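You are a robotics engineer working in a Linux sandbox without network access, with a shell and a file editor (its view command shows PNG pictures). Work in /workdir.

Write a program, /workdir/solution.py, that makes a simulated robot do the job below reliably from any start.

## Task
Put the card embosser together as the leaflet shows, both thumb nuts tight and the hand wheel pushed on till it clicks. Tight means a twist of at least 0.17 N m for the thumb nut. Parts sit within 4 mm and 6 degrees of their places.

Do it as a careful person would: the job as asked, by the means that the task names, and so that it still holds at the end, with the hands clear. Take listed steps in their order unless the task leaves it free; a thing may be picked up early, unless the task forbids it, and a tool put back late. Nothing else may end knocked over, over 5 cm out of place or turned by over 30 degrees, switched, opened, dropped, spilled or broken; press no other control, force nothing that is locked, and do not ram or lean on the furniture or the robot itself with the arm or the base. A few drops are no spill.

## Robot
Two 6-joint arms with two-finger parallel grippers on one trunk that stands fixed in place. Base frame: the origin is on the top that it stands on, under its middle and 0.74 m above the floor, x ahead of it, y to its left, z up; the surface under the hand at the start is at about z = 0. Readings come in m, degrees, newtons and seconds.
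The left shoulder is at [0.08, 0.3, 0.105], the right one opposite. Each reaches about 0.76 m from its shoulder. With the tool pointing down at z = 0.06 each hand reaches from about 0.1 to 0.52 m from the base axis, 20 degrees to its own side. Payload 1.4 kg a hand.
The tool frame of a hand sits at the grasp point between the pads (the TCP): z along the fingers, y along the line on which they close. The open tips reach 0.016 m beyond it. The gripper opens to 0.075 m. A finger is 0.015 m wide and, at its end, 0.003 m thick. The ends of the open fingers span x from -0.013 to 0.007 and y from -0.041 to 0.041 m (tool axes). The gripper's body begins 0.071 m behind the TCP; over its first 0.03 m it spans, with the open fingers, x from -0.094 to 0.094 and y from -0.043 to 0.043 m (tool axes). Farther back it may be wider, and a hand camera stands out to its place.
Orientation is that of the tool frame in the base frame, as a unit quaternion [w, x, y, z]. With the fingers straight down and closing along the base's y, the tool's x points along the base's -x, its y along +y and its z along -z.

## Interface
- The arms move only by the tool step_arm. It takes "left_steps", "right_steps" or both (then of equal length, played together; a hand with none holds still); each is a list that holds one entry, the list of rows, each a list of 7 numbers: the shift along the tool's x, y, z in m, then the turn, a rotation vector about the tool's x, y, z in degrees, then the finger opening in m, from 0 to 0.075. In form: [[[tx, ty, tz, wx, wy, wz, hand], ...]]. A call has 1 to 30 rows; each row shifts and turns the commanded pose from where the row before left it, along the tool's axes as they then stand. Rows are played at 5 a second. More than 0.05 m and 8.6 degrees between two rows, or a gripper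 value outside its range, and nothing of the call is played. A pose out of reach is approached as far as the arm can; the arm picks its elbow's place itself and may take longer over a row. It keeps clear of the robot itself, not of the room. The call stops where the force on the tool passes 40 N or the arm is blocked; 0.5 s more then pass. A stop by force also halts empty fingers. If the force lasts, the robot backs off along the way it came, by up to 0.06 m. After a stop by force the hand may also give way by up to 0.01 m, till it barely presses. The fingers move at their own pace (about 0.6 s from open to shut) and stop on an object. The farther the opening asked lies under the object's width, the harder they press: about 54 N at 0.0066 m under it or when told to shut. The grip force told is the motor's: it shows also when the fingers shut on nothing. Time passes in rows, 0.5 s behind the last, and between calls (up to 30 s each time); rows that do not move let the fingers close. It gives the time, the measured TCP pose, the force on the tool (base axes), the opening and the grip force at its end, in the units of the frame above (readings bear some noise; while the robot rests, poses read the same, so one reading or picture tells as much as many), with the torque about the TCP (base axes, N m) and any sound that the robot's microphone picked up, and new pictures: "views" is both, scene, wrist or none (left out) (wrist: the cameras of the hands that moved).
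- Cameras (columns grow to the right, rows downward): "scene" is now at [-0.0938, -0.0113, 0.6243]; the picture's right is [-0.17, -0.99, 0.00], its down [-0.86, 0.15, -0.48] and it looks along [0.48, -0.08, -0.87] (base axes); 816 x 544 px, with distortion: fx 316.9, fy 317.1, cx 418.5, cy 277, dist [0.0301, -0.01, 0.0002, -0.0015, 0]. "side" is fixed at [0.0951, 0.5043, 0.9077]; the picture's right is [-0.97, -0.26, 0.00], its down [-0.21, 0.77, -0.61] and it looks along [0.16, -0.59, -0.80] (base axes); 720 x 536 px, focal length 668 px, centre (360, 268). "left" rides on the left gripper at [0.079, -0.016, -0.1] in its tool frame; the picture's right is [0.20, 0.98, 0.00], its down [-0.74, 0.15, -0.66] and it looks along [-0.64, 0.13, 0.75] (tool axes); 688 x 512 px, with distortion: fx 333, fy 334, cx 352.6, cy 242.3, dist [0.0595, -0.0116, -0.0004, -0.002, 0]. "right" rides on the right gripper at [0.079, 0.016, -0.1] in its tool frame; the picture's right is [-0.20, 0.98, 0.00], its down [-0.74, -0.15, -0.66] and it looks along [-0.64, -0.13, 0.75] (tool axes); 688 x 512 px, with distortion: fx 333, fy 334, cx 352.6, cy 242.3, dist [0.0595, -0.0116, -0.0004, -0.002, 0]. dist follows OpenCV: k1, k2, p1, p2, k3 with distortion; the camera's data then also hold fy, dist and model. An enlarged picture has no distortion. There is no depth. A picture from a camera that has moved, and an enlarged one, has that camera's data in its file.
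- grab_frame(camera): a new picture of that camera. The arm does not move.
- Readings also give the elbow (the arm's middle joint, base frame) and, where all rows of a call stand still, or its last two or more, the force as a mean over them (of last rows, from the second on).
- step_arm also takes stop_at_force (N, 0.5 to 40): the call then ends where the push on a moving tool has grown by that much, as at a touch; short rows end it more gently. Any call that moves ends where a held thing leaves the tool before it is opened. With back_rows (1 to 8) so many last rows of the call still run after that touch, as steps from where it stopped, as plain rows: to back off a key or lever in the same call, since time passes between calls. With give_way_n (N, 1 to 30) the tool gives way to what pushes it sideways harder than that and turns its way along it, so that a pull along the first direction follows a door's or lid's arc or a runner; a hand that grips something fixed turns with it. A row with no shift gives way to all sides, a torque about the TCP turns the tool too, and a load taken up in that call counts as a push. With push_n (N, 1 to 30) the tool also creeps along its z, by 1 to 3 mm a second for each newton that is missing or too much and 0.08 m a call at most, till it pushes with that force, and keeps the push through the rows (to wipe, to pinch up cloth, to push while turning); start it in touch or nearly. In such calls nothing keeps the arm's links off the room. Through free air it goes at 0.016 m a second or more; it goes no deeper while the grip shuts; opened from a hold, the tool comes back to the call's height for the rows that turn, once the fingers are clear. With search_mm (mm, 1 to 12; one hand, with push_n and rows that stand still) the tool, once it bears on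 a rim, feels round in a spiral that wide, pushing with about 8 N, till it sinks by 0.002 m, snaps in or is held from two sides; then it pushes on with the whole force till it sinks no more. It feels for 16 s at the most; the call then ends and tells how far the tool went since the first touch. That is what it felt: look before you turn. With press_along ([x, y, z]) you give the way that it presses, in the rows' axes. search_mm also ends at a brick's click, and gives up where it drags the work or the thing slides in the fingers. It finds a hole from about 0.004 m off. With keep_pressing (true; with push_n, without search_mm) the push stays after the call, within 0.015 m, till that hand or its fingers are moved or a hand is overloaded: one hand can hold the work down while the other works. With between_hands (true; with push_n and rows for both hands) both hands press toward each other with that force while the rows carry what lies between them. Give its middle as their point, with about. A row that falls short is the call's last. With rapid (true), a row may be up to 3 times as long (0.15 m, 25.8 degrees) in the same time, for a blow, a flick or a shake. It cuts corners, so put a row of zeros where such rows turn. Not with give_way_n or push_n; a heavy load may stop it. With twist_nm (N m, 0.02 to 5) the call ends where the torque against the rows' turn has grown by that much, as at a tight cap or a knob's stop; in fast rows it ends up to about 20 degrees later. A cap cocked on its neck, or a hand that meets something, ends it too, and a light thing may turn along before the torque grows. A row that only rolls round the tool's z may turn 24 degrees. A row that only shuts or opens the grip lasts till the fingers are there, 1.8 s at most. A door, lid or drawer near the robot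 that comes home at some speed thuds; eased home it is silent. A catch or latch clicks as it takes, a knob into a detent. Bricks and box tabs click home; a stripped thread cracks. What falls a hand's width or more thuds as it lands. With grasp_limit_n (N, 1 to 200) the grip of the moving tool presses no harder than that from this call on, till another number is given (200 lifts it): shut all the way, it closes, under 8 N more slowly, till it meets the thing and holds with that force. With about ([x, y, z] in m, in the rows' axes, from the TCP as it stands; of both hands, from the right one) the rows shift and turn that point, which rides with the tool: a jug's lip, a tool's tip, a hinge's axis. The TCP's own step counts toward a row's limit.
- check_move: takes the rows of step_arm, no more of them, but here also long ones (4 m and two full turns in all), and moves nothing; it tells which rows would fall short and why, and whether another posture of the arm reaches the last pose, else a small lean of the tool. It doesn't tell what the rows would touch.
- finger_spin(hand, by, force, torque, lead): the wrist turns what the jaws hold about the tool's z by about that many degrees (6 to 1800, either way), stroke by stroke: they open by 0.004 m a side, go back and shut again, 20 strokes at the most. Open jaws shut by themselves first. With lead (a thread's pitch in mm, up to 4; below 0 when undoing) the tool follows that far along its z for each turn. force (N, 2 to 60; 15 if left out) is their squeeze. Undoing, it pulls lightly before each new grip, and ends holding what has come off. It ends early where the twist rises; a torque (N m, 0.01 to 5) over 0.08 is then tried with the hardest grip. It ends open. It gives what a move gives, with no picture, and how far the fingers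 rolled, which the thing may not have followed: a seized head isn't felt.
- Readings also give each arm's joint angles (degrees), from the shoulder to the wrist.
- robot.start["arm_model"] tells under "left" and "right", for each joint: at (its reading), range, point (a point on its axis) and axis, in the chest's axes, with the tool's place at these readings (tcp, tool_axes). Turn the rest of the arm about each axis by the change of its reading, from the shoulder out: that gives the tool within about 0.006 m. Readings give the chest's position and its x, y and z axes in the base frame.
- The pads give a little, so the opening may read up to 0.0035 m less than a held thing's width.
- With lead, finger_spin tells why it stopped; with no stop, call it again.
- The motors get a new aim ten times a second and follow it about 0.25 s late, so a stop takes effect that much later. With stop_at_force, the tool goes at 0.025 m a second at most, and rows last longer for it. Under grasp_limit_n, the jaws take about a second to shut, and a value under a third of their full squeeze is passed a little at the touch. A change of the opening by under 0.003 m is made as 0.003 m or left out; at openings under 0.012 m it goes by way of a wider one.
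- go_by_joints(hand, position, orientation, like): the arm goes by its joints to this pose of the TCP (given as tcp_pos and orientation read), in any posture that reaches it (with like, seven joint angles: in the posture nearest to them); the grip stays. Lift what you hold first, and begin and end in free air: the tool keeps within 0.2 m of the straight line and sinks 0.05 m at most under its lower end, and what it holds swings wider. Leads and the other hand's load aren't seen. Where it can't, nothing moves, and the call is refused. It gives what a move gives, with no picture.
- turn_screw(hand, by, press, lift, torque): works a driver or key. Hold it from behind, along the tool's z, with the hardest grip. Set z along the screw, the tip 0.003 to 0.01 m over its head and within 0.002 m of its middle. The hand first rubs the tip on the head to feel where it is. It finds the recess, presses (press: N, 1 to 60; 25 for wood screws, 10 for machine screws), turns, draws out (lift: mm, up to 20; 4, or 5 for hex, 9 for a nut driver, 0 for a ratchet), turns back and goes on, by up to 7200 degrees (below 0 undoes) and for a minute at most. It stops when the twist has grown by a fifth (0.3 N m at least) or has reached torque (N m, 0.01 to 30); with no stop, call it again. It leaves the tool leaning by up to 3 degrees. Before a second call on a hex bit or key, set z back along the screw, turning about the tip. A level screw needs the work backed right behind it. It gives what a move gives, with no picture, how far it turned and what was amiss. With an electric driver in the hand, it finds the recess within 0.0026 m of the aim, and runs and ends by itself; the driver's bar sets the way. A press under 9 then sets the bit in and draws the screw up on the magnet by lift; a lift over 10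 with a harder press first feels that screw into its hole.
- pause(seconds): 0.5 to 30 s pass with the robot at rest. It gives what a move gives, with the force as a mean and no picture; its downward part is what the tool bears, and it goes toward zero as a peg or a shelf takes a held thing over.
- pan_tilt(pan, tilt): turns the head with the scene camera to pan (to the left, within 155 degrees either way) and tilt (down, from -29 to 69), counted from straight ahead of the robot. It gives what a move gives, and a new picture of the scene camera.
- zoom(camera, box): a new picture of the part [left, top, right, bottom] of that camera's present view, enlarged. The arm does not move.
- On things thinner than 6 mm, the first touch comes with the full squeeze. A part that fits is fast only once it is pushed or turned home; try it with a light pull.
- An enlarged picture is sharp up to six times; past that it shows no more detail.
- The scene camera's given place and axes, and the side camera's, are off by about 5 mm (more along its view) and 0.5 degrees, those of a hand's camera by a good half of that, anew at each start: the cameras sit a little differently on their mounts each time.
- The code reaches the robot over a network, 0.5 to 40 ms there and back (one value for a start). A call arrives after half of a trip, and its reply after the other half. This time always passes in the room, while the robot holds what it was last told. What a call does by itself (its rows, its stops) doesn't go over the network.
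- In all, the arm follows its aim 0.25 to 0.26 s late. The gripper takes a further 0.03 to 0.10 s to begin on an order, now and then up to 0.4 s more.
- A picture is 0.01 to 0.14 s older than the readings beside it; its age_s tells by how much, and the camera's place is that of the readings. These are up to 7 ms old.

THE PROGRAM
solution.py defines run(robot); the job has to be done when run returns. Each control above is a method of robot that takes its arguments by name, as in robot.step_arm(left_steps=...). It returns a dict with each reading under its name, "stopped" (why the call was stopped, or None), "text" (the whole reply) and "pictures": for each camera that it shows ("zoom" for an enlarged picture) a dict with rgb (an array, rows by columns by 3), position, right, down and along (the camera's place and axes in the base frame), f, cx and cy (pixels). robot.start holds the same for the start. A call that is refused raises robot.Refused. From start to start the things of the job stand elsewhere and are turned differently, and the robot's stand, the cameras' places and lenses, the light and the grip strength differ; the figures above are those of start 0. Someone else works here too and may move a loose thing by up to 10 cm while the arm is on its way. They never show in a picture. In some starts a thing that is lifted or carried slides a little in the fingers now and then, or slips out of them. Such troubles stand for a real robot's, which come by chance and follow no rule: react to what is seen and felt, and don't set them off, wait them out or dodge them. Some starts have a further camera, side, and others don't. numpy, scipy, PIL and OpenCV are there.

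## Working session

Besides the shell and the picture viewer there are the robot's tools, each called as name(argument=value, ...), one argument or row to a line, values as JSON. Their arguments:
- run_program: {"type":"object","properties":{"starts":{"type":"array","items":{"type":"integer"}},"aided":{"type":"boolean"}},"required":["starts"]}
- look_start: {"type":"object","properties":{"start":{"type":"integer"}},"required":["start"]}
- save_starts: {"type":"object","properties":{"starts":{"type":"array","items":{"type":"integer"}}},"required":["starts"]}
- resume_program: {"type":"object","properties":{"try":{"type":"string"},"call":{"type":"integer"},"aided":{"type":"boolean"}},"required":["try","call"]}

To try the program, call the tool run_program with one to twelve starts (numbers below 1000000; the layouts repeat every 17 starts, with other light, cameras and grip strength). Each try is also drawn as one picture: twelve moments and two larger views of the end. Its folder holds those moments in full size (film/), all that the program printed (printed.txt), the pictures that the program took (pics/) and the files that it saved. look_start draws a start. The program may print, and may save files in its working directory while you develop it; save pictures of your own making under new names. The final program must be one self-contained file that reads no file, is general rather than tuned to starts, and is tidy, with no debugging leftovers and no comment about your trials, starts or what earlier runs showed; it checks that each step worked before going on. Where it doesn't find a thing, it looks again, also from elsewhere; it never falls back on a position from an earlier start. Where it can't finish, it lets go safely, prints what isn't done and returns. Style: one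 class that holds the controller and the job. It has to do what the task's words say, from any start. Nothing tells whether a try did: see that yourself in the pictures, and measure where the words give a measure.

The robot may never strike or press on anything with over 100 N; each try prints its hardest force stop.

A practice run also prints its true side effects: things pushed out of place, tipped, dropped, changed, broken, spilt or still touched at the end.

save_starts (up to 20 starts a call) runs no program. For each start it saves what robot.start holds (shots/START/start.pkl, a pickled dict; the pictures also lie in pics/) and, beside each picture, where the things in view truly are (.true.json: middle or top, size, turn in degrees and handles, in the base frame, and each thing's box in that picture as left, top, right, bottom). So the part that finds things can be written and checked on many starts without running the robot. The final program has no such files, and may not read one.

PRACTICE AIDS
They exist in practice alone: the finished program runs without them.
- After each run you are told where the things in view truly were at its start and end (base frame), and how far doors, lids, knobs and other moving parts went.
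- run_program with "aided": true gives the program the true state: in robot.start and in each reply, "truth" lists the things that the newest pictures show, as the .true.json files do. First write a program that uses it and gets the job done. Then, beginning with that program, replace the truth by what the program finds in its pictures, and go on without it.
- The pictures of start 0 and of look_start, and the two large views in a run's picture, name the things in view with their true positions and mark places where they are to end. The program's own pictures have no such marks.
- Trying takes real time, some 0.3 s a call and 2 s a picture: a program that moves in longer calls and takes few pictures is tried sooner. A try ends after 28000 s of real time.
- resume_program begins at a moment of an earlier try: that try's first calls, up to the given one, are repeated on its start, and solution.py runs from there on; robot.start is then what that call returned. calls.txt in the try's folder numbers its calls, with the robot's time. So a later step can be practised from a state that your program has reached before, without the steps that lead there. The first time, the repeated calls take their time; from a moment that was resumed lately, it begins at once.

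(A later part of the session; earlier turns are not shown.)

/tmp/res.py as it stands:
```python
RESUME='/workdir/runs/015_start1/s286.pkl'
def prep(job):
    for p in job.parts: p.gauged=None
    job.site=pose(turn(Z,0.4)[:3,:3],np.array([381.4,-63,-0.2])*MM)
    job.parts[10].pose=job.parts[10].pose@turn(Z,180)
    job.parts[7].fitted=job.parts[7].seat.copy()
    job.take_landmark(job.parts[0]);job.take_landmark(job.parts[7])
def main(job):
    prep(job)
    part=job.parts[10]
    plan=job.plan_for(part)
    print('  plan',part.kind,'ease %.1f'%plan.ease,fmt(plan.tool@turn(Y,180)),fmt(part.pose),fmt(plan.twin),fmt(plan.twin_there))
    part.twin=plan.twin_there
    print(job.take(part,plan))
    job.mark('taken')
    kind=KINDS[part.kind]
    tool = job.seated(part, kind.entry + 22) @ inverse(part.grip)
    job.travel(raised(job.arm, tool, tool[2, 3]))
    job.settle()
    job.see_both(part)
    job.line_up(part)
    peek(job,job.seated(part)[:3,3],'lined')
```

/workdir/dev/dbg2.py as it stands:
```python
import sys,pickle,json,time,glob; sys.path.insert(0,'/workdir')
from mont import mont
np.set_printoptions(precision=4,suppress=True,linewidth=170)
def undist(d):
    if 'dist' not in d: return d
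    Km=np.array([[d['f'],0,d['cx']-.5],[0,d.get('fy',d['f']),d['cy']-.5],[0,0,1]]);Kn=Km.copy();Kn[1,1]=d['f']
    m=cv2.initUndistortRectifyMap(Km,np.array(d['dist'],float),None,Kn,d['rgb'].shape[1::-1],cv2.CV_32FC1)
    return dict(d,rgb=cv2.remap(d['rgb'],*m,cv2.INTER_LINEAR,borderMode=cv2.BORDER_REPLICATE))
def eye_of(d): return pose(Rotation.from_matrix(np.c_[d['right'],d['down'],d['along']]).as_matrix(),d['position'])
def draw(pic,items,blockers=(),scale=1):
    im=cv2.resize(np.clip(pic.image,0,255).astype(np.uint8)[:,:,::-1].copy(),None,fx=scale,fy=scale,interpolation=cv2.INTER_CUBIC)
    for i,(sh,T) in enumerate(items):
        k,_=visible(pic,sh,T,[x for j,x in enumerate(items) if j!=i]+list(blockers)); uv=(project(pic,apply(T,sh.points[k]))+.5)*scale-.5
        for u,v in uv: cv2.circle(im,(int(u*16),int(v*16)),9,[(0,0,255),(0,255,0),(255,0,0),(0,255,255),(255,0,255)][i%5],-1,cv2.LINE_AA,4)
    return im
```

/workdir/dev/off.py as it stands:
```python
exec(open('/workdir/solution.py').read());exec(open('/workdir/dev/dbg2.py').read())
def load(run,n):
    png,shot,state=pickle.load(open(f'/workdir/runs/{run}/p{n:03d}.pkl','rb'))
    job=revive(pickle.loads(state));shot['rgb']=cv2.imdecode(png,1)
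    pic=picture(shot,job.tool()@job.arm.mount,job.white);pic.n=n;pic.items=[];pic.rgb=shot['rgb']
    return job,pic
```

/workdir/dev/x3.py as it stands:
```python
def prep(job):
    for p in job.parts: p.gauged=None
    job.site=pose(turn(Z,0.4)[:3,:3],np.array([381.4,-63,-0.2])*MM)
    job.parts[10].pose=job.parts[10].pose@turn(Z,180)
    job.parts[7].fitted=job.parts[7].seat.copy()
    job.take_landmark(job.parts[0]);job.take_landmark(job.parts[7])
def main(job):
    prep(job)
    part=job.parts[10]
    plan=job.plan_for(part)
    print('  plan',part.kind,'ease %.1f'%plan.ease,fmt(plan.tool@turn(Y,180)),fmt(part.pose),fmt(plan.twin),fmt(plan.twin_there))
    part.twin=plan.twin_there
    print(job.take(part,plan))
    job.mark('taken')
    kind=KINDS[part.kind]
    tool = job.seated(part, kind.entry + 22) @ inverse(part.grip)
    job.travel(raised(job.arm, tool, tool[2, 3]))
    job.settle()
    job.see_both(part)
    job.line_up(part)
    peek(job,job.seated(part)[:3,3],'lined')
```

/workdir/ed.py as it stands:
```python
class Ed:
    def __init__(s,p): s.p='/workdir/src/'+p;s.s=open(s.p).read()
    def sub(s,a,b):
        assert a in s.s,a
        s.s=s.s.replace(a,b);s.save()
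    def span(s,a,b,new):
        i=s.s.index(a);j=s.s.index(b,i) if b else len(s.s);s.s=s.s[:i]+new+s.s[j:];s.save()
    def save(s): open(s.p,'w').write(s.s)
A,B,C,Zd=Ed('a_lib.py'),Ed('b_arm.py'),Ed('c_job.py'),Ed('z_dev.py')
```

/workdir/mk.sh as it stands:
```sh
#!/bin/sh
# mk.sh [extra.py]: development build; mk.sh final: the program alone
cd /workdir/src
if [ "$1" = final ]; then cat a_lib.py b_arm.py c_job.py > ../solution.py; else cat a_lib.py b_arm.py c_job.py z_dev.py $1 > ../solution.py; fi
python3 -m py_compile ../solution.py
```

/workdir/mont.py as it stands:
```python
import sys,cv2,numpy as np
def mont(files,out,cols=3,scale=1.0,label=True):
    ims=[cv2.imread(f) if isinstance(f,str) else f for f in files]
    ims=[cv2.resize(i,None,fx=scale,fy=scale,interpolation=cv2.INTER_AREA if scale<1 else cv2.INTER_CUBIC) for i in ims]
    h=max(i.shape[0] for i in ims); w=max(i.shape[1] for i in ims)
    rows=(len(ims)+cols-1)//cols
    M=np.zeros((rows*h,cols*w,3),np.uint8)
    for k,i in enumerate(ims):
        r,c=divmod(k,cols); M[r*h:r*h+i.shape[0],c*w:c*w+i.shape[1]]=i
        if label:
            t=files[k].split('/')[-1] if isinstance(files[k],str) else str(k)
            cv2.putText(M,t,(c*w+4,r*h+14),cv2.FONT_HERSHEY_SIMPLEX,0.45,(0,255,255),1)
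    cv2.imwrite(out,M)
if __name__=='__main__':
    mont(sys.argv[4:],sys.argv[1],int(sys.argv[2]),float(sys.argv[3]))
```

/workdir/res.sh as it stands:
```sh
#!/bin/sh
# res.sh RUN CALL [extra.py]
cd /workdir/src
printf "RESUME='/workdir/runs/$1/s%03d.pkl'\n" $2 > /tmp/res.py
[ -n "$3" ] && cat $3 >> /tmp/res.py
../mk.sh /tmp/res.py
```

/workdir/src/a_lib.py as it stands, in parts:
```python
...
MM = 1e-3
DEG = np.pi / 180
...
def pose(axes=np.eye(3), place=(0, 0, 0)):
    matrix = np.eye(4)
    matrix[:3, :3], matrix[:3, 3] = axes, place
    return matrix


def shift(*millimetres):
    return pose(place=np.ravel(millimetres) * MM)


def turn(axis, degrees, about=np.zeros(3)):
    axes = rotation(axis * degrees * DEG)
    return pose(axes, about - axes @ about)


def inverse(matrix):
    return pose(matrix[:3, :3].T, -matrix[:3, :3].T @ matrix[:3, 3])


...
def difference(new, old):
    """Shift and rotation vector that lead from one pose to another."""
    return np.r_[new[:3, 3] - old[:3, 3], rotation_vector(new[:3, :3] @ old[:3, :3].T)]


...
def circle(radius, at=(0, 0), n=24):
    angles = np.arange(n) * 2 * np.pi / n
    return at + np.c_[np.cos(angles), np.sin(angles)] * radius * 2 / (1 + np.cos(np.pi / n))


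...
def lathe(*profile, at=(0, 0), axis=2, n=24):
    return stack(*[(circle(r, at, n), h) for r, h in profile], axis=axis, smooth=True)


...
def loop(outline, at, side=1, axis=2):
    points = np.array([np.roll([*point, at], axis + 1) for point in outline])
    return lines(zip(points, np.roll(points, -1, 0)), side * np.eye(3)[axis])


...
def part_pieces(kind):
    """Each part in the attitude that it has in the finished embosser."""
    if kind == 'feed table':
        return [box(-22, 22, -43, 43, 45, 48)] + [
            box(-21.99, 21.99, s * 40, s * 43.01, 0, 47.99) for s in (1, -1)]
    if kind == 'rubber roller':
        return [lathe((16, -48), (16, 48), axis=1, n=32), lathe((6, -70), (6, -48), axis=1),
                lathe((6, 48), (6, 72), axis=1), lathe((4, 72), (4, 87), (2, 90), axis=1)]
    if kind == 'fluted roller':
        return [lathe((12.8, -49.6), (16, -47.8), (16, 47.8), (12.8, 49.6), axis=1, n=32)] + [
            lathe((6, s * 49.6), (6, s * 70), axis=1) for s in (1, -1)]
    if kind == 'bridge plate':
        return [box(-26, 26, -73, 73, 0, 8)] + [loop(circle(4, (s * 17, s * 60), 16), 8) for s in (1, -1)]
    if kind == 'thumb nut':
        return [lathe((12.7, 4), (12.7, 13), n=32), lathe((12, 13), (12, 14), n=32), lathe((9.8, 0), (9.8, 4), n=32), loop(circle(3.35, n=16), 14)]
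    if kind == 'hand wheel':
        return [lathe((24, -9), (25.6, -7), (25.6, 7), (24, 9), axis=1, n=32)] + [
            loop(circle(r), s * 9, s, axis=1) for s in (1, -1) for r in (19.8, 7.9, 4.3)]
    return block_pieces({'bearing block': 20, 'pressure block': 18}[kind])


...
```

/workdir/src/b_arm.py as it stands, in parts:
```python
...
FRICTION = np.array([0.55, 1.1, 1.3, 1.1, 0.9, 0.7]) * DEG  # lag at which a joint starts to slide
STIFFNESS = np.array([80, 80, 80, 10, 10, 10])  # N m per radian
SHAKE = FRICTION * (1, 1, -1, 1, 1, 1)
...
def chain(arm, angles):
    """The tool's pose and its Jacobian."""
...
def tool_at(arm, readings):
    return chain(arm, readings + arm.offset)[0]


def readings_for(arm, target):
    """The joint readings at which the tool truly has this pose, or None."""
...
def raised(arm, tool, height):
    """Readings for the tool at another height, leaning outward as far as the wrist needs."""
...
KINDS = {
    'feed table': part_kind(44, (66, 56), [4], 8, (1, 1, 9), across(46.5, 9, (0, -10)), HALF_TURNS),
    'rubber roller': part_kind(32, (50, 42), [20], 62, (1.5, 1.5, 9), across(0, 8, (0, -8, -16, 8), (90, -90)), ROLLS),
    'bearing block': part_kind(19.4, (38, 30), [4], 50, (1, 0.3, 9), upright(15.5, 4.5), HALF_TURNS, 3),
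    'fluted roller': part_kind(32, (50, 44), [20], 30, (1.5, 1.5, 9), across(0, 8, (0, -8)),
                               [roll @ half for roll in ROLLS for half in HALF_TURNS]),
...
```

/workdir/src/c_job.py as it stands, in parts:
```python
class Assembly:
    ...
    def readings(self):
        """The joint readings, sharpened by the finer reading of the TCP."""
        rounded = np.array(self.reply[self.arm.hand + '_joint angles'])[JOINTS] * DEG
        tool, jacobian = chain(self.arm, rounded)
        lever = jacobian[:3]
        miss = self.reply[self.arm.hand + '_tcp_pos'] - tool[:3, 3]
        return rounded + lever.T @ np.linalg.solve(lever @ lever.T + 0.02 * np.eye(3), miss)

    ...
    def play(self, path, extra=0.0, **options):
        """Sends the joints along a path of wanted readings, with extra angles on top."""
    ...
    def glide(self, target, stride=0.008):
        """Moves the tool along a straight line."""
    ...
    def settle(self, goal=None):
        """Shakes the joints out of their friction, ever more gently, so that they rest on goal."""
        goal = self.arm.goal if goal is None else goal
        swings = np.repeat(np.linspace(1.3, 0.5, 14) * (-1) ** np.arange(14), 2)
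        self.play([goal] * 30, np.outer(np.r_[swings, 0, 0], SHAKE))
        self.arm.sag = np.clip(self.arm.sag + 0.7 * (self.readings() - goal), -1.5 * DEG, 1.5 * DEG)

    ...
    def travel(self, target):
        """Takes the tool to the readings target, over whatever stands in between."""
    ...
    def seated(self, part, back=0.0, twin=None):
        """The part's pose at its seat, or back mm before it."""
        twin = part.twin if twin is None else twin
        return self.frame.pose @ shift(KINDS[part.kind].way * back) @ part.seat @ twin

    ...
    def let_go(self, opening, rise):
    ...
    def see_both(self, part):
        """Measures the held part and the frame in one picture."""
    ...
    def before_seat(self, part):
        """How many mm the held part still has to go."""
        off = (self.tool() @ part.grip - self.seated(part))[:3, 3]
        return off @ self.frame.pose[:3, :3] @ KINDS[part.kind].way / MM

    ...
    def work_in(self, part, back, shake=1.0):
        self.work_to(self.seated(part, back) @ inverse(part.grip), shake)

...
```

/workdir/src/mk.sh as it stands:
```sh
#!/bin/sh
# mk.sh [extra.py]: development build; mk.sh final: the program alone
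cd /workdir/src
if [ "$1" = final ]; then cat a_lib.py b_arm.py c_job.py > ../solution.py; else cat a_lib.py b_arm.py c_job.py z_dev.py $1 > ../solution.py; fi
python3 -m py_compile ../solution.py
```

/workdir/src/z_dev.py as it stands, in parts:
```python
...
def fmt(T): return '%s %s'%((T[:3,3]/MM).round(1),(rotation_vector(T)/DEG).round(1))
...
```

View /workdir/v/a.jpg

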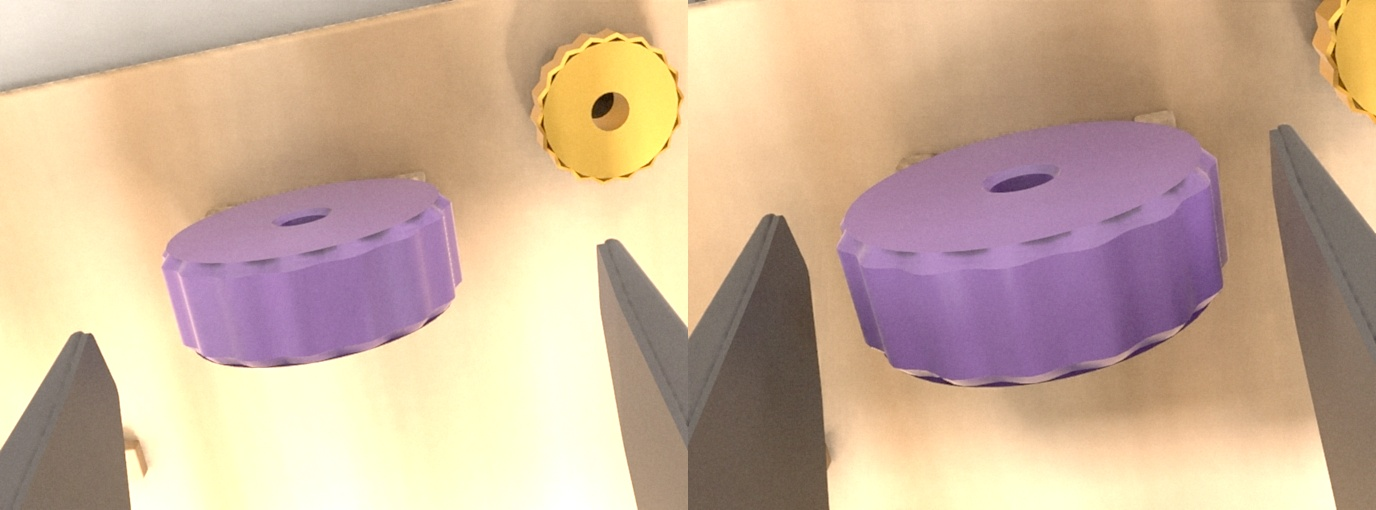

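```bash
cd /workdir && cat > /tmp/e3.py <<'E'
from ed import *
A.sub("""        return [lathe((24, -9), (25.6, -7), (25.6, 7), (24, 9), axis=1, n=32)] + [
            loop(circle(r), s * 9, s, axis=1) for s in (1, -1) for r in (19.8, 7.9, 4.3)]
""","""        return [lathe((24, -9), (25.6, -7), (25.6, 7), (24, 9), axis=1, n=32)] + [
            loop(circle(r), s * 9, s, axis=1) for s, r in ((1, 19.8), (1, 7.9), (1, 4.3), (-1, 4.3))]
""")
E
python3 /tmp/e3.py; ./res.sh 015_start1 286 /workdir/dev/x3.py
```

```text
(no output)
```

resume_program(
  try="015_start1",
  call=286,
)

```text
start 1: the program ran to its end; ended at 695 s after 27 calls; force stops 0; side effects: emboss wheel is still touched; picture: runs/033_start1/film.png
truly, at the start (base frame, m): rubber roller middle [0.406, -0.261, 0.022], turned -179.0 degrees; fluted roller middle [0.469, -0.27, 0.022], turned -179.0 degrees; bearing block middle [0.281, -0.28, 0.016], turned -89.0 degrees; pressure block middle [0.234, -0.281, 0.015], turned -89.0 degrees; bearing block middle [0.281, -0.325, 0.016], turned -89.0 degrees; pressure block middle [0.234, -0.326, 0.015], turned -89.0 degrees; bridge plate middle [0.338, -0.227, 0.018], turned -89.0 degrees; feed table middle [0.247, -0.199, 0.03], turned -89.0 degrees; thumb nut middle [0.284, -0.371, 0.013], turned -89.0 degrees; thumb nut middle [0.234, -0.372, 0.013], turned -89.0 degrees; hand wheel middle [0.34, -0.355, 0.032], turned 1.0 degrees; parts board middle [0.356, -0.267, 0.007], turned -89.0 degrees; tie ribbon middle [0.364, 0.105, 0.001]; leaflet middle [0.634, -0.27, 0.133], turned -90.0 degrees; leaflet middle [0.634, 0.16, 0.133], turned -90.0 degrees; leaflet middle [0.634, 0.59, 0.133], turned -90.0 degrees
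truly, at the end (base frame, m): rubber roller middle [0.38, -0.056, 0.046], turned 180.0 degrees; fluted roller middle [0.38, -0.064, 0.078], turned 180.0 degrees; bearing block middle [0.38, -0.005, 0.062], turned -90.0 degrees; pressure block middle [0.38, -0.005, 0.093], turned -89.0 degrees; bridge plate middle [0.38, -0.065, 0.106], turned -89.0 degrees; feed table middle [0.326, -0.065, 0.038], turned -90.0 degrees; thumb nut middle [0.284, -0.371, 0.013], turned -89.0 degrees; thumb nut middle [0.234, -0.372, 0.013], turned -89.0 degrees; hand wheel middle [0.38, 0.039, 0.045], turned -180.0 degrees; tie ribbon middle [0.364, 0.105, 0.001]; leaflet middle [0.634, 0.16, 0.133], turned -90.0 degrees; parts board middle [0.356, -0.267, 0.007], turned -89.0 degrees; leaflet middle [0.634, 0.59, 0.133], turned -90.0 degrees; leaflet middle [0.634, -0.27, 0.133], turned -90.0 degrees
  landmark 288 ('0.84', '[ 0.   0.2 -0. ] [0.  0.  0.1]') [382.4 -64.    0.5] [-0.1 -0.1 -0.6]
  landmark 288 ('0.84', '[ 0.1  0.3 -0. ] [ 0.  0. -0.]') [382.5 -64.    0.5] [-0.1 -0.2 -0.6]
  landmark 288 ('0.84', '[ 0.1  0.4 -0. ] [ 0.   0.  -0.1]') [382.4 -64.    0.5] [-0.  -0.2 -0.5]
  landmark 290 ('0.95', '[ 0.1 -0.1  0. ] [ 0.  -0.   0.5]') [381.3 -62.8  -0.1] [ 0.1 -0.1  0.7]
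  landmark 290 ('0.95', '[ 0.1 -0.1  0. ] [-0.  -0.   0.5]') [381.4 -62.8   0.3] [ 0.1 -0.2  0.7]
  landmark 290 ('0.96', '[ 0.  -0.1  0. ] [-0.  -0.   0.5]') [381.4 -62.8   0.4] [ 0.1 -0.2  0.7]
  plan hand wheel ease 3.6 [0.  2.1 7.4] [-12.6  12.6  89.4] [ 338.7 -357.8   29.8] [-0.6 -0.   2. ] [0. 0. 0.] [0. 0. 0.] [0. 0. 0.] [  0. -30.   0.]
  grasp miss [-1.69 -1.63 -1.75] [-0.48 -0.26 -0.35]
  grasp miss [-1.78 -1.37  0.28] [-0.27  0.19  0.11]
  grasp miss [ 0.07 -0.46  0.08] [-0.   -0.12 -0.32]
  gripped 0.0502 49.7
True
== call 301 t 660 real 16 taken
  line up 307 height 3.4 off [-1.09 -0.23 -8.35] joints [-0.01  0.6   0.68 -0.39 -0.11  0.04] grip [0.2 0.  8. ] [-119.1  118.4  -17. ]
  line up 309 height 4.5 off [-0.35 -0.11 -1.35] joints [-0.09  0.36 -0.46  0.38 -0.21  0.22] grip [ 0.2 -0.1  8.1] [-119.   118.5  -17. ]
  line up 311 height 4.6 off [-0.11 -0.05 -0.64] joints [-0.1   0.09 -0.13  0.12 -0.22 -0.02] grip [ 0.2 -0.1  8.1] [-119.1  118.4  -17. ]
== call 313 t 694 real 40 end
```

```bash
cd /workdir && cat > dev/x4.py <<'E'
def main(job):
    part=job.held;kind=KINDS[part.kind]
    def rep(s):
        job.see_both(part)
        print(s,'before %.1f'%job.before_seat(part),fmt(inverse(job.seated(part))@job.tool()@part.grip),'grip',fmt(part.grip),job.reply['right_contact_force'])
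    job.work_in(part,kind.entry-8);rep('in8')
    job.work_in(part,0);rep('in18')
    for force in (4,8,12,16,20,25,30):
        back=max(job.before_seat(part)-2,0)
        goal=readings_for(job.arm,job.seated(part,back)@inverse(part.grip))
        tool,J=chain(job.arm,goal+job.arm.offset)
        F=-job.frame.pose[:3,1]*force
        extra=J.T@np.r_[F,np.cross(job.seated(part)[:3,3]-tool[:3,3],F)]/STIFFNESS
        swings=np.repeat([1,-1,1,-1,.7,-.7,.5,0],2)
        job.play([goal]*16,extra+np.outer(swings,SHAKE))
        print(job.reply['right_contact_force'],job.reply['right_moment'],(job.readings()-goal)/DEG,extra/DEG)
        clicked='click' in job.reply['text']
        rep('force %d'%force)
        if clicked: break
    job.play([job.readings()]*2)
    job.settle(readings_for(job.arm,job.seated(part)@inverse(part.grip)));rep('relaxed')
    job.let_go(kind.spread[1],70)
E
./res.sh 033_start1 313 /workdir/dev/x4.py
```

```text
(no output)
```

resume_program(
  try="033_start1",
  call=313,
)

```text
start 1: the program ran to its end; ended at 740 s after 21 calls; force stops 0; side effects: emboss wheel is still touched; picture: runs/034_start1/film.png
truly, at the start (base frame, m): rubber roller middle [0.406, -0.261, 0.022], turned -179.0 degrees; fluted roller middle [0.469, -0.27, 0.022], turned -179.0 degrees; bearing block middle [0.281, -0.28, 0.016], turned -89.0 degrees; pressure block middle [0.234, -0.281, 0.015], turned -89.0 degrees; bearing block middle [0.281, -0.325, 0.016], turned -89.0 degrees; pressure block middle [0.234, -0.326, 0.015], turned -89.0 degrees; bridge plate middle [0.338, -0.227, 0.018], turned -89.0 degrees; feed table middle [0.247, -0.199, 0.03], turned -89.0 degrees; thumb nut middle [0.284, -0.371, 0.013], turned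 -89.0 degrees; thumb nut middle [0.234, -0.372, 0.013], turned -89.0 degrees; hand wheel middle [0.34, -0.355, 0.032], turned 1.0 degrees; parts board middle [0.356, -0.267, 0.007], turned -89.0 degrees; tie ribbon middle [0.364, 0.105, 0.001]; leaflet middle [0.634, -0.27, 0.133], turned -90.0 degrees; leaflet middle [0.634, 0.16, 0.133], turned -90.0 degrees; leaflet middle [0.634, 0.59, 0.133], turned -90.0 degrees
truly, at the end (base frame, m): rubber roller middle [0.38, -0.056, 0.046], turned 180.0 degrees; fluted roller middle [0.38, -0.064, 0.078], turned 180.0 degrees; bearing block middle [0.38, -0.005, 0.062], turned -90.0 degrees; pressure block middle [0.38, -0.005, 0.093], turned -90.0 degrees; bridge plate middle [0.38, -0.065, 0.106], turned -90.0 degrees; feed table middle [0.326, -0.065, 0.038], turned -90.0 degrees; thumb nut middle [0.284, -0.371, 0.013], turned -89.0 degrees; thumb nut middle [0.234, -0.372, 0.013], turned -89.0 degrees; hand wheel middle [0.383, 0.033, 0.046], turned -169.0 degrees; tie ribbon middle [0.364, 0.105, 0.001]; leaflet middle [0.634, 0.16, 0.133], turned -90.0 degrees; parts board middle [0.356, -0.267, 0.007], turned -89.0 degrees; leaflet middle [0.634, 0.59, 0.133], turned -90.0 degrees; leaflet middle [0.634, -0.27, 0.133], turned -90.0 degrees
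  118.3  -16.9] [0.6, 3.6, -1.5]
in18 before 16.9 [-4.3 16.9 -2.5] [ 3.3 -1.4 -0.8] grip [ 0.2 -0.1  8.1] [-119.3  118.3  -16.8] [-0.2, 5.8, -1.4]
[-1.5, 1.6, -0.6] [0.06, 0.04, -0.01] [ 0.29 -1.6   0.57  0.03  0.09 -0.29] [-0.93  0.14  0.52  4.12  1.57  0.01]
force 4 before 16.5 [ 4.2 16.5  9.4] [ 1.  -0.5  0.2] grip [ 0.1 -0.1  8.2] [-119.1  118.3  -16.9] [-1.5, 1.6, -0.6]
[-1.1, 6.3, -0.3] [0.07, 0.0, 0.06] [ 0.2  -1.5   0.41 -0.    0.21 -0.12] [-1.86  0.28  1.05  8.24  3.13  0.02]
force 8 before 16.5 [ 4.3 16.5  8.5] [ 0.9 -0.4 -0.3] grip [ 0.  -0.1  8.3] [-119.1  118.4  -16.9] [-1.1, 6.3, -0.3]
[0.6, 14.2, 1.8] [0.17, 0.05, 0.02] [ 0.09 -1.05 -0.33  0.39  0.04 -0.07] [-2.79  0.41  1.59 12.31  4.73  0.03]
force 12 before 16.4 [ 4.2 16.4  8.4] [ 1.  -0.4 -0.5] grip [ 0.  -0.1  8.2] [-119.1  118.3  -17. ] [0.6, 14.2, 1.8]
[0.0, 15.3, 1.5] [0.18, 0.08, 0.04] [ 0.   -1.56  0.51 -0.46 -0.12  0.15] [-3.73  0.52  2.1  16.35  6.33  0.04]
force 16 before 16.4 [ 4.3 16.4  7.8] [ 1.3 -0.7 -0.7] grip [ 0.  -0.1  8.3] [-119.1  118.4  -17. ] [0.0, 15.3, 1.5]
[-2.8, 14.8, 0.6] [0.2, 0.1, 0.02] [-0.05 -1.57  0.63 -0.8   0.02  0.36] [-4.66  0.65  2.63 20.45  7.9   0.04]
force 20 before 16.3 [ 4.8 16.3  7.2] [ 1.4 -1.  -1.1] grip [-0.  -0.1  8.3] [-119.1  118.3  -17. ] [-2.8, 14.8, 0.6]
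[-3.0, 18.7, 3.0] [0.18, 0.16, 0.01] [-0.16 -1.58  0.79 -1.32  0.3   0.8 ] [-5.83  0.8   3.28 25.55  9.87  0.05]
force 25 before 16.3 [ 5.9 16.3  6.1] [ 1.5 -1.6 -1.8] grip [-0.  -0.   8.3] [-119.   118.3  -16.9] [-3.0, 18.7, 3.0]
[-6.4, 18.6, 2.5] [0.19, 0.16, -0.03] [-0.28 -1.9   1.53 -2.18  0.56  1.56] [-7.01  0.94  3.91 30.63 11.9   0.05]
force 30 before 16.3 [ 6.5 16.3  5.5] [ 1.9 -2.2 -2.6] grip [-0.  -0.1  8.3] [-119.   118.3  -16.8] [-6.4, 18.6, 2.5]
   see 334 hand wheel NONE
   see 334 hand wheel NONE
   see 334 hand wheel NONE
   see 334 hand wheel NONE
   see 334 hand wheel NONE
Traceback (most recent call last):
  File "solution.py", line 1366, in run
    try: main(job)
         ~~~~^^^^^
  File "solution.py", line 1397, in main
    job.settle(readings_for(job.arm,job.seated(part)@inverse(part.grip)));rep('relaxed')
                                                                          ~~~^^^^^^^^^^^
  File "solution.py", line 1380, in rep
    job.see_both(part)
    ~~~~~~~~~~~~^^^^^^
  File "solution.py", line 1058, in see_both
    raise RuntimeError(f'the {part.kind} has left the fingers')
RuntimeError: the hand wheel has left the fingers

== call 334 t 740 real 46 end
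```

```bash
cd /workdir && head -3 runs/034*/printed.txt; ls runs/034*/o*; python3 mont.py v/a.jpg 2 1 runs/033_start1/o311.jpg runs/034_start1/o315.jpg runs/034_start1/o317.jpg runs/034_start1/o319.jpg
```

```text
in8 before 16.7 [-4.9 16.7 -3.4] [ 1.  -0.1 -0.3] grip [ 0.2 -0.   8. ] [-119.1  118.3  -16.9] [0.6, 3.6, -1.5]
in18 before 16.9 [-4.3 16.9 -2.5] [ 3.3 -1.4 -0.8] grip [ 0.2 -0.1  8.1] [-119.3  118.3  -16.8] [-0.2, 5.8, -1.4]
[-1.5, 1.6, -0.6] [0.06, 0.04, -0.01] [ 0.29 -1.6   0.57  0.03  0.09 -0.29] [-0.93  0.14  0.52  4.12  1.57  0.01]
runs/034_start1/o315.jpg
runs/034_start1/o317.jpg
runs/034_start1/o319.jpg
runs/034_start1/o321.jpg
runs/034_start1/o323.jpg
runs/034_start1/o325.jpg
runs/034_start1/o327.jpg
runs/034_start1/o329.jpg
runs/034_start1/o331.jpg
runs/034_start1/o334.jpg
```

View /workdir/v/a.jpg

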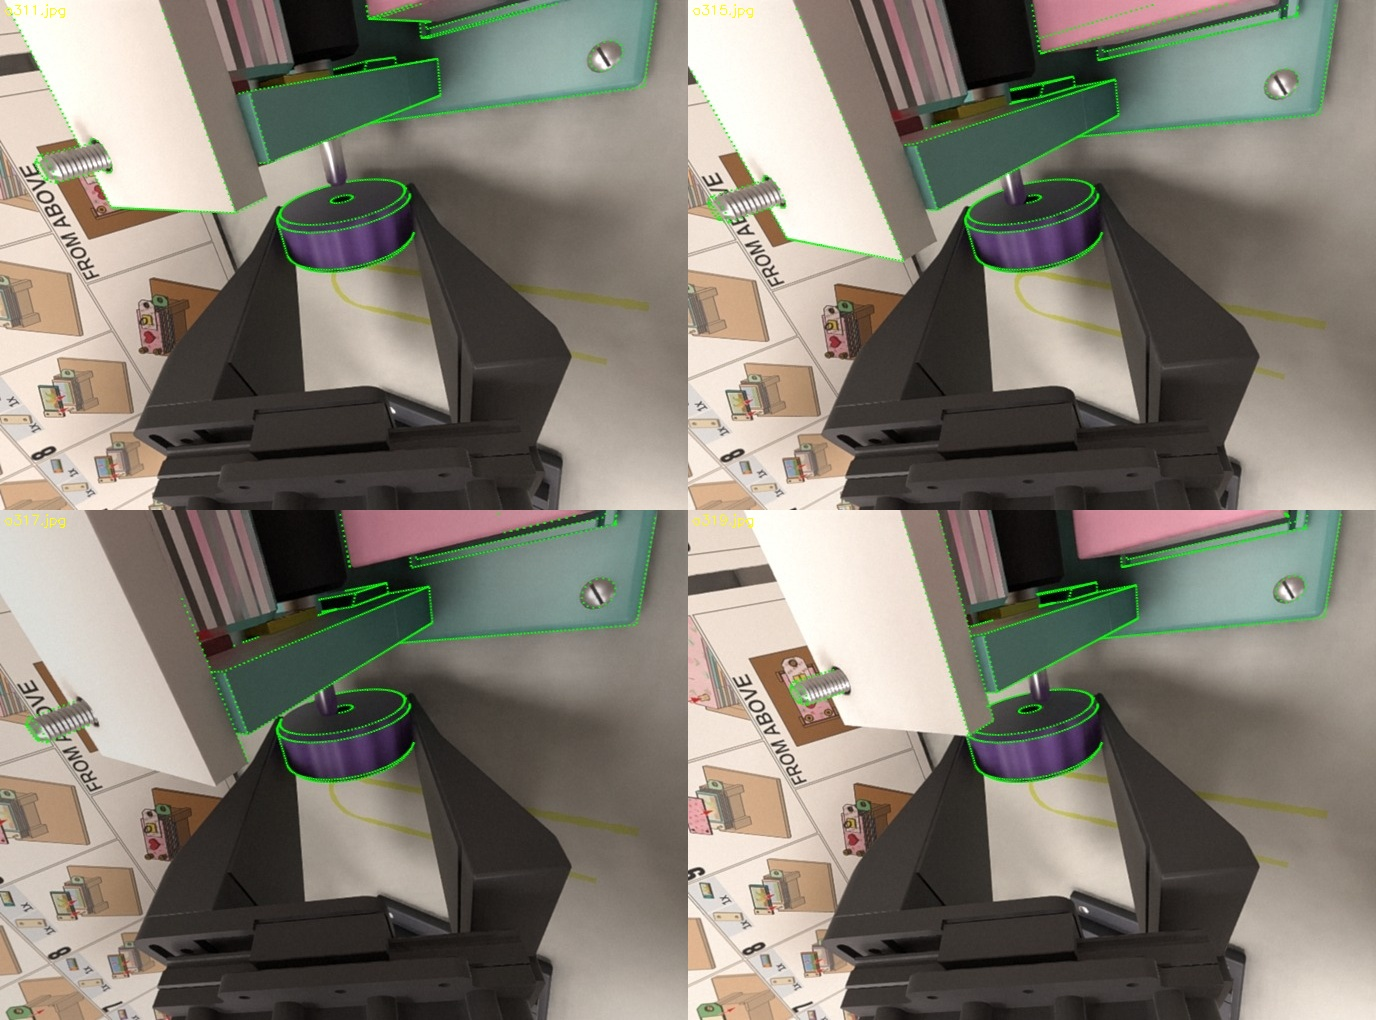

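```bash
cd /workdir && ./mk.sh && cat > dev/t42.py <<'E'
exec(open('/workdir/dev/off.py').read())
for run,n in [('033_start1',n) for n in (305,307,309,311)]+[('034_start1',n) for n in (315,317,319,321,323)]:
    job,pic=load(run,n)
    print(n,'read',(job.readings()/DEG).round(2),'goal',(job.arm.goal/DEG).round(2),'sag',(job.arm.sag/DEG).round(2),'frame(prev)',fmt(job.frame.pose),job.reply['right_contact_force'])
E
cd dev && python3 t42.py
```

```text
Traceback (most recent call last):
  File "/workdir/dev/t42.py", line 3, in <module>
    job,pic=load(run,n)
            ~~~~^^^^^^^
  File "<string>", line 3, in load
FileNotFoundError: [Errno 2] No such file or directory: '/workdir/runs/033_start1/p305.pkl'
```

```bash
cd /workdir/dev && sed -i 's/(305,307,309,311)/(304,307,309,311)/' t42.py && python3 t42.py
```

```text
304 read [ 61.69  65.02  30.22  84.92 123.8  -25.9 ] goal [ 61.75  64.41  31.21  84.7  123.84 -25.75] sag [ 0.08  0.51 -0.99  0.65 -0.04 -0.05] frame(prev) [381.4 -62.8   0.4] [ 0.1 -0.2  0.7] [1.6, 3.5, 1.6]
307 read [ 60.78  56.53  47.14  76.52 123.8  -26.6 ] goal [ 60.79  55.93  46.45  76.91 123.91 -26.64] sag [ 0.07  0.94 -0.51  0.38 -0.12 -0.02] frame(prev) [381.6 -62.    3.4] [ 0.6 -0.4  0.5] [1.2, 1.7, -0.8]
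309 read [ 60.77  56.46  45.61  77.64 123.82 -26.4 ] goal [ 60.86  56.1   46.07  77.26 124.03 -26.62] sag [ 0.01  1.19 -0.83  0.65 -0.27  0.13] frame(prev) [381.5 -61.9   4.3] [ 0.5 -0.3  0.6] [1.3, 2.9, -0.1]
311 read [ 60.75  56.16  45.99  77.31 123.8  -26.6 ] goal [ 60.85  56.07  46.12  77.19 124.01 -26.58] sag [-0.06  1.25 -0.93  0.73 -0.42  0.12] frame(prev) [381.7 -61.8   4.1] [ 0.5 -0.4  0.6] [0.4, 1.8, -0.4]
315 read [ 60.58  51.97  54.62  71.54 123.71 -27.4 ] goal [ 60.07  51.72  54.2   72.95 124.02 -27.54] sag [-0.06  1.25 -0.93  0.73 -0.42  0.12] frame(prev) [381.8 -61.8   4.2] [ 0.5 -0.4  0.6] [0.6, 3.6, -1.5]
317 read [ 60.43  48.86  59.83  66.89 123.28 -28.29] goal [ 59.39  48.7   59.63  70.06 124.08 -28.53] sag [-0.06  1.25 -0.93  0.73 -0.42  0.12] frame(prev) [382.6 -62.5   4.7] [ 0.4 -0.5  0.7] [-0.2, 5.8, -1.4]
319 read [ 60.4   52.06  51.29  75.12 123.81 -27.9 ] goal [ 60.11  53.66  50.73  75.09 123.72 -27.61] sag [-0.06  1.25 -0.93  0.73 -0.42  0.12] frame(prev) [382.3 -63.6   4.2] [0.1 0.2 0.5] [-1.5, 1.6, -0.6]
321 read [ 60.31  51.89  51.71  74.92 124.   -27.6 ] goal [ 60.11  53.39  51.3   74.92 123.78 -27.48] sag [-0.06  1.25 -0.93  0.73 -0.42  0.12] frame(prev) [381.8 -64.3   4. ] [0.  0.1 0.5] [-1.1, 6.3, -0.3]
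323 read [ 60.25  51.71  52.14  74.64 124.18 -27.69] goal [ 60.16  52.76  52.47  74.25 124.14 -27.63] sag [-0.06  1.25 -0.93  0.73 -0.42  0.12] frame(prev) [382.3 -65.6   4.9] [-0.1 -0.2  0.7] [0.6, 14.2, 1.8]
```

```bash
cd /workdir && cat > dev/x4.py <<'E'
def feel(job,A,n=3):
    goal=job.arm.goal;r=[]
    for s in (1,-1):
        job.play([goal]*n,s*A*SHAKE);r.append(job.readings())
    f=A*FRICTION-np.sign(SHAKE)*(r[0]-r[1])/2;sag=job.arm.sag+(r[0]+r[1])/2-goal
    print('A',A,'f',f/DEG,'sag',sag/DEG,'swing',difference(tool_at(job.arm,r[0]),tool_at(job.arm,r[1]))[:3]/MM/2)
    return f,sag
def test(job):
    print('at',job.arm.goal/DEG)
    for A in (2,2,2.5,1.7): f,sag=feel(job,A)
    f,sag=feel(job,2)
    job.arm.sag=sag;g0=job.arm.goal.copy();rng=np.random.default_rng(0)
    for k in range(4):
        goal=g0+rng.normal(0,.5,6)*DEG
        swings=np.repeat(np.linspace(1.3,0.6,14)*(-1)**np.arange(14),2)
        job.play([goal]*30,np.outer(np.r_[swings,0,0],f*np.sign(SHAKE)))
        print('  settle',(job.readings()-goal)/DEG,difference(job.tool(),tool_at(job.arm,goal))[:3]/MM)
    for k in range(4):
        T=tool_at(job.arm,job.readings());goal=readings_for(job.arm,shift(0,8*(-1)**k,0)@T)
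        d=goal-job.readings()
        job.play(np.linspace(job.readings(),goal,5)[1:].tolist()+[goal],f*np.sign(d)*(abs(d)>.05*DEG))
        print('  lead',d/DEG,(job.readings()-goal)/DEG,difference(job.tool(),tool_at(job.arm,goal))[:3]/MM)
def main(job):
    part=job.held;kind=KINDS[part.kind]
    job.glide(shift(0,22,10)@job.tool());test(job)
    job.travel(raised(job.arm,shift(380,-125,0)@turn(Y,170),0.17));test(job)
    job.travel(raised(job.arm,shift(260,-300,0)@turn(Y,175),0.08));test(job)
E
./res.sh 033_start1 313 /workdir/dev/x4.py
```

```text
(no output)
```

resume_program(
  try="033_start1",
  call=313,
)

```text
start 1: the program ran to its end; ended at 695 s after 0 calls; force stops 0; side effects: emboss wheel is still touched; picture: runs/035_start1/film.png
truly, at the start (base frame, m): rubber roller middle [0.406, -0.261, 0.022], turned -179.0 degrees; fluted roller middle [0.469, -0.27, 0.022], turned -179.0 degrees; bearing block middle [0.281, -0.28, 0.016], turned -89.0 degrees; pressure block middle [0.234, -0.281, 0.015], turned -89.0 degrees; bearing block middle [0.281, -0.325, 0.016], turned -89.0 degrees; pressure block middle [0.234, -0.326, 0.015], turned -89.0 degrees; bridge plate middle [0.338, -0.227, 0.018], turned -89.0 degrees; feed table middle [0.247, -0.199, 0.03], turned -89.0 degrees; thumb nut middle [0.284, -0.371, 0.013], turned -89.0 degrees; thumb nut middle [0.234, -0.372, 0.013], turned -89.0 degrees; hand wheel middle [0.34, -0.355, 0.032], turned 1.0 degrees; parts board middle [0.356, -0.267, 0.007], turned -89.0 degrees; tie ribbon middle [0.364, 0.105, 0.001]; leaflet middle [0.634, -0.27, 0.133], turned -90.0 degrees; leaflet middle [0.634, 0.16, 0.133], turned -90.0 degrees; leaflet middle [0.634,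 0.59, 0.133], turned -90.0 degrees
truly, at the end (base frame, m): rubber roller middle [0.38, -0.056, 0.046], turned 180.0 degrees; fluted roller middle [0.38, -0.064, 0.078], turned 180.0 degrees; bearing block middle [0.38, -0.005, 0.062], turned -90.0 degrees; pressure block middle [0.38, -0.005, 0.093], turned -89.0 degrees; bridge plate middle [0.38, -0.065, 0.106], turned -89.0 degrees; feed table middle [0.326, -0.065, 0.038], turned -90.0 degrees; thumb nut middle [0.284, -0.371, 0.013], turned -89.0 degrees; thumb nut middle [0.234, -0.372, 0.013], turned -89.0 degrees; hand wheel middle [0.38, 0.039, 0.045], turned -180.0 degrees; tie ribbon middle [0.364, 0.105, 0.001]; leaflet middle [0.634, 0.16, 0.133], turned -90.0 degrees; parts board middle [0.356, -0.267, 0.007], turned -89.0 degrees; leaflet middle [0.634, 0.59, 0.133], turned -90.0 degrees; leaflet middle [0.634, -0.27, 0.133], turned -90.0 degrees
Traceback (most recent call last):
  File "solution.py", line 1366, in run
    try: main(job)
         ~~~~^^^^^
  File "solution.py", line 1401, in main
    job.glide(shift(0,22,10)@job.tool());test(job)
    ~~~~~~~~~^^^^^^^^^^^^^^^^^^^^^^^^^^^
  File "solution.py", line 655, in glide
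    raise RuntimeError('the way is out of reach')
RuntimeError: the way is out of reach

== call 313 t 0 real 0 end
```

```bash
cd /workdir && cat runs/035*/printed.txt
```

```text
Traceback (most recent call last):
  File "solution.py", line 1366, in run
    try: main(job)
         ~~~~^^^^^
  File "solution.py", line 1401, in main
    job.glide(shift(0,22,10)@job.tool());test(job)
    ~~~~~~~~~^^^^^^^^^^^^^^^^^^^^^^^^^^^
  File "solution.py", line 655, in glide
    raise RuntimeError('the way is out of reach')
RuntimeError: the way is out of reach

== call 313 t 0 real 0 end
```

```bash
cd /workdir && sed -i 's/shift(0,22,10)/shift(0,12,0)/' dev/x4.py && ./res.sh 033_start1 313 /workdir/dev/x4.py
```

```text
(no output)
```

resume_program(
  try="033_start1",
  call=313,
)

```text
start 1: the program ran to its end; ended at 836 s after 57 calls; force stops 0; side effects: emboss wheel is still touched; picture: runs/036_start1/film.png
truly, at the start (base frame, m): rubber roller middle [0.406, -0.261, 0.022], turned -179.0 degrees; fluted roller middle [0.469, -0.27, 0.022], turned -179.0 degrees; bearing block middle [0.281, -0.28, 0.016], turned -89.0 degrees; pressure block middle [0.234, -0.281, 0.015], turned -89.0 degrees; bearing block middle [0.281, -0.325, 0.016], turned -89.0 degrees; pressure block middle [0.234, -0.326, 0.015], turned -89.0 degrees; bridge plate middle [0.338, -0.227, 0.018], turned -89.0 degrees; feed table middle [0.247, -0.199, 0.03], turned -89.0 degrees; thumb nut middle [0.284, -0.371, 0.013], turned -89.0 degrees; thumb nut middle [0.234, -0.372, 0.013], turned -89.0 degrees; hand wheel middle [0.34, -0.355, 0.032], turned 1.0 degrees; parts board middle [0.356, -0.267, 0.007], turned -89.0 degrees; tie ribbon middle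 [0.364, 0.105, 0.001]; leaflet middle [0.634, -0.27, 0.133], turned -90.0 degrees; leaflet middle [0.634, 0.16, 0.133], turned -90.0 degrees; leaflet middle [0.634, 0.59, 0.133], turned -90.0 degrees
truly, at the end (base frame, m): rubber roller middle [0.38, -0.056, 0.046], turned 180.0 degrees; fluted roller middle [0.38, -0.064, 0.078], turned 180.0 degrees; bearing block middle [0.38, -0.005, 0.062], turned -90.0 degrees; pressure block middle [0.38, -0.125, 0.093], turned -90.0 degrees; bearing block middle [0.38, -0.125, 0.062], turned -90.0 degrees; pressure block middle [0.38, -0.005, 0.093], turned -89.0 degrees; bridge plate middle [0.38, -0.065, 0.106], turned -89.0 degrees; feed table middle [0.326, -0.065, 0.038], turned -90.0 degrees; thumb nut middle [0.284, -0.371, 0.013], turned -89.0 degrees; thumb nut middle [0.234, -0.372, 0.013], turned -89.0 degrees; hand wheel middle [0.256, -0.299, 0.071], turned -148.0 degrees; parts board middle [0.356, -0.267, 0.007], turned -89.0 degrees; tie ribbon middle [0.364, 0.105, 0.001]; leaflet middle [0.634, 0.16, 0.133], turned -90.0 degrees; leaflet middle [0.634, -0.27, 0.133], turned -90.0 degrees; leaflet middle [0.634, 0.59, 0.133], turned -90.0 degrees
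26.31]
A 2 f [0.41 1.04 0.84 0.52 0.5  0.4 ] sag [ 0.13  0.8  -0.88  0.76  0.41  0.15] swing [-0.64  1.1   0.41]
A 2 f [0.56 1.25 1.   0.69 1.09 0.7 ] sag [ 0.17  0.53 -0.54  0.5   0.21  0.05] swing [-1.01  1.53  1.02]
A 2.5 f [0.36 1.19 1.15 0.8  0.81 0.75] sag [ 0.15  0.68 -0.81  0.64  0.25  0.15] swing [-1.12  2.7  -0.6 ]
A 1.7 f [0.5  1.24 0.94 0.61 1.02 0.79] sag [ 0.17  0.45 -0.24  0.3   0.22  0.15] swing [-1.25  1.12  1.61]
A 2 f [0.44 1.38 1.17 0.84 0.83 0.71] sag [ 0.13  0.55 -0.58  0.61  0.16  0.05] swing [-1.06  1.5   1.04]
  settle [-0.1  -0.04  0.11 -0.07  0.1   0.1 ] [ 0.38 -0.77 -0.26]
  settle [-0.01 -0.04  0.27 -0.23  0.16  0.06] [ 0.32 -0.38 -0.93]
  settle [ 0.09  0.21 -0.28  0.01  0.08 -0.05] [ 0.76  0.76 -0.13]
  settle [-0.05 -0.04 -0.11  0.01  0.17  0.  ] [ 0.65 -0.61  0.66]
  lead [ 1.06  1.05 -1.52  0.55  0.14  1.05] [-0.03  0.16 -0.22  0.2   0.24  0.25] [ 0.43 -0.55 -0.04]
  lead [-1.06 -1.06  1.53 -0.56 -0.14 -1.05] [ 0.16  0.15 -0.   -0.21 -0.06  0.05] [ 0.36  1.6  -0.88]
  lead [ 1.06  1.06 -1.54  0.56  0.14  1.05] [-0.09  0.24 -0.34  0.26  0.07 -0.06] [ 0.59 -0.64 -0.03]
  lead [-1.06 -1.06  1.54 -0.57 -0.14 -1.05] [ 0.01  0.16 -0.07 -0.25 -0.09  0.06] [ 1.12  1.02 -0.69]
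at [ -0.02 -10.38 123.55  61.79  90.06  -0.96]
A 2 f [0.5  0.93 1.18 0.7  0.9  0.8 ] sag [ 0.24  0.14 -0.17  0.37  0.22  0.11] swing [ 0.16 -0.04  2.24]
A 2 f [0.65 0.67 0.98 0.54 1.   0.7 ] sag [ 0.17 -0.02 -0.11  0.18  0.13  0.21] swing [ 0.32 -0.2   2.26]
A 2.5 f [0.45 0.79 1.2  0.87 0.93 0.71] sag [ 0.19  0.08 -0.19  0.21  0.22  0.16] swing [1.34 0.21 2.7 ]
A 1.7 f [0.48 0.76 1.16 0.78 0.88 0.74] sag [ 0.09  0.22 -0.17  0.33  0.07 -0.04] swing [0.09 0.05 1.09]
A 2 f [0.46 0.65 1.07 0.68 0.99 0.7 ] sag [ 0.18  0.17 -0.28  0.32  0.12  0.11] swing [0.48 0.43 1.75]
  settle [-0.04 -0.04  0.1  -0.1   0.01  0.08] [-0.06 -0.13 -0.3 ]
  settle [-0.06  0.04  0.15 -0.16  0.08  0.04] [-0.09 -0.39 -0.78]
  settle [ 0.06 -0.02  0.16 -0.13  0.14  0.12] [-0.22 -0.1  -0.6 ]
  settle [ 0.04 -0.07  0.1  -0.05  0.06  0.09] [-0.24  0.05 -0.18]
  lead [ 2.    0.04 -0.03 -0.01  0.14  1.99] [-0.37  0.09 -0.01  0.03 -0.07 -0.11] [-0.08 -1.13 -0.24]
  lead [-1.99 -0.02  0.02  0.01 -0.13 -1.99] [ 0.16 -0.1   0.01 -0.04 -0.13  0.01] [0.16 0.93 0.26]
  lead [ 2.    0.03 -0.02 -0.02  0.14  1.99] [-0.34  0.07 -0.01  0.09  0.1  -0.1 ] [-0.3  -1.57 -0.13]
  lead [-2.   -0.02  0.02  0.01 -0.13 -1.99] [ 0.12 -0.06  0.04 -0.09 -0.09 -0.  ] [ 0.2   0.7  -0.03]
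== call 370 t 836 real 72 end
```

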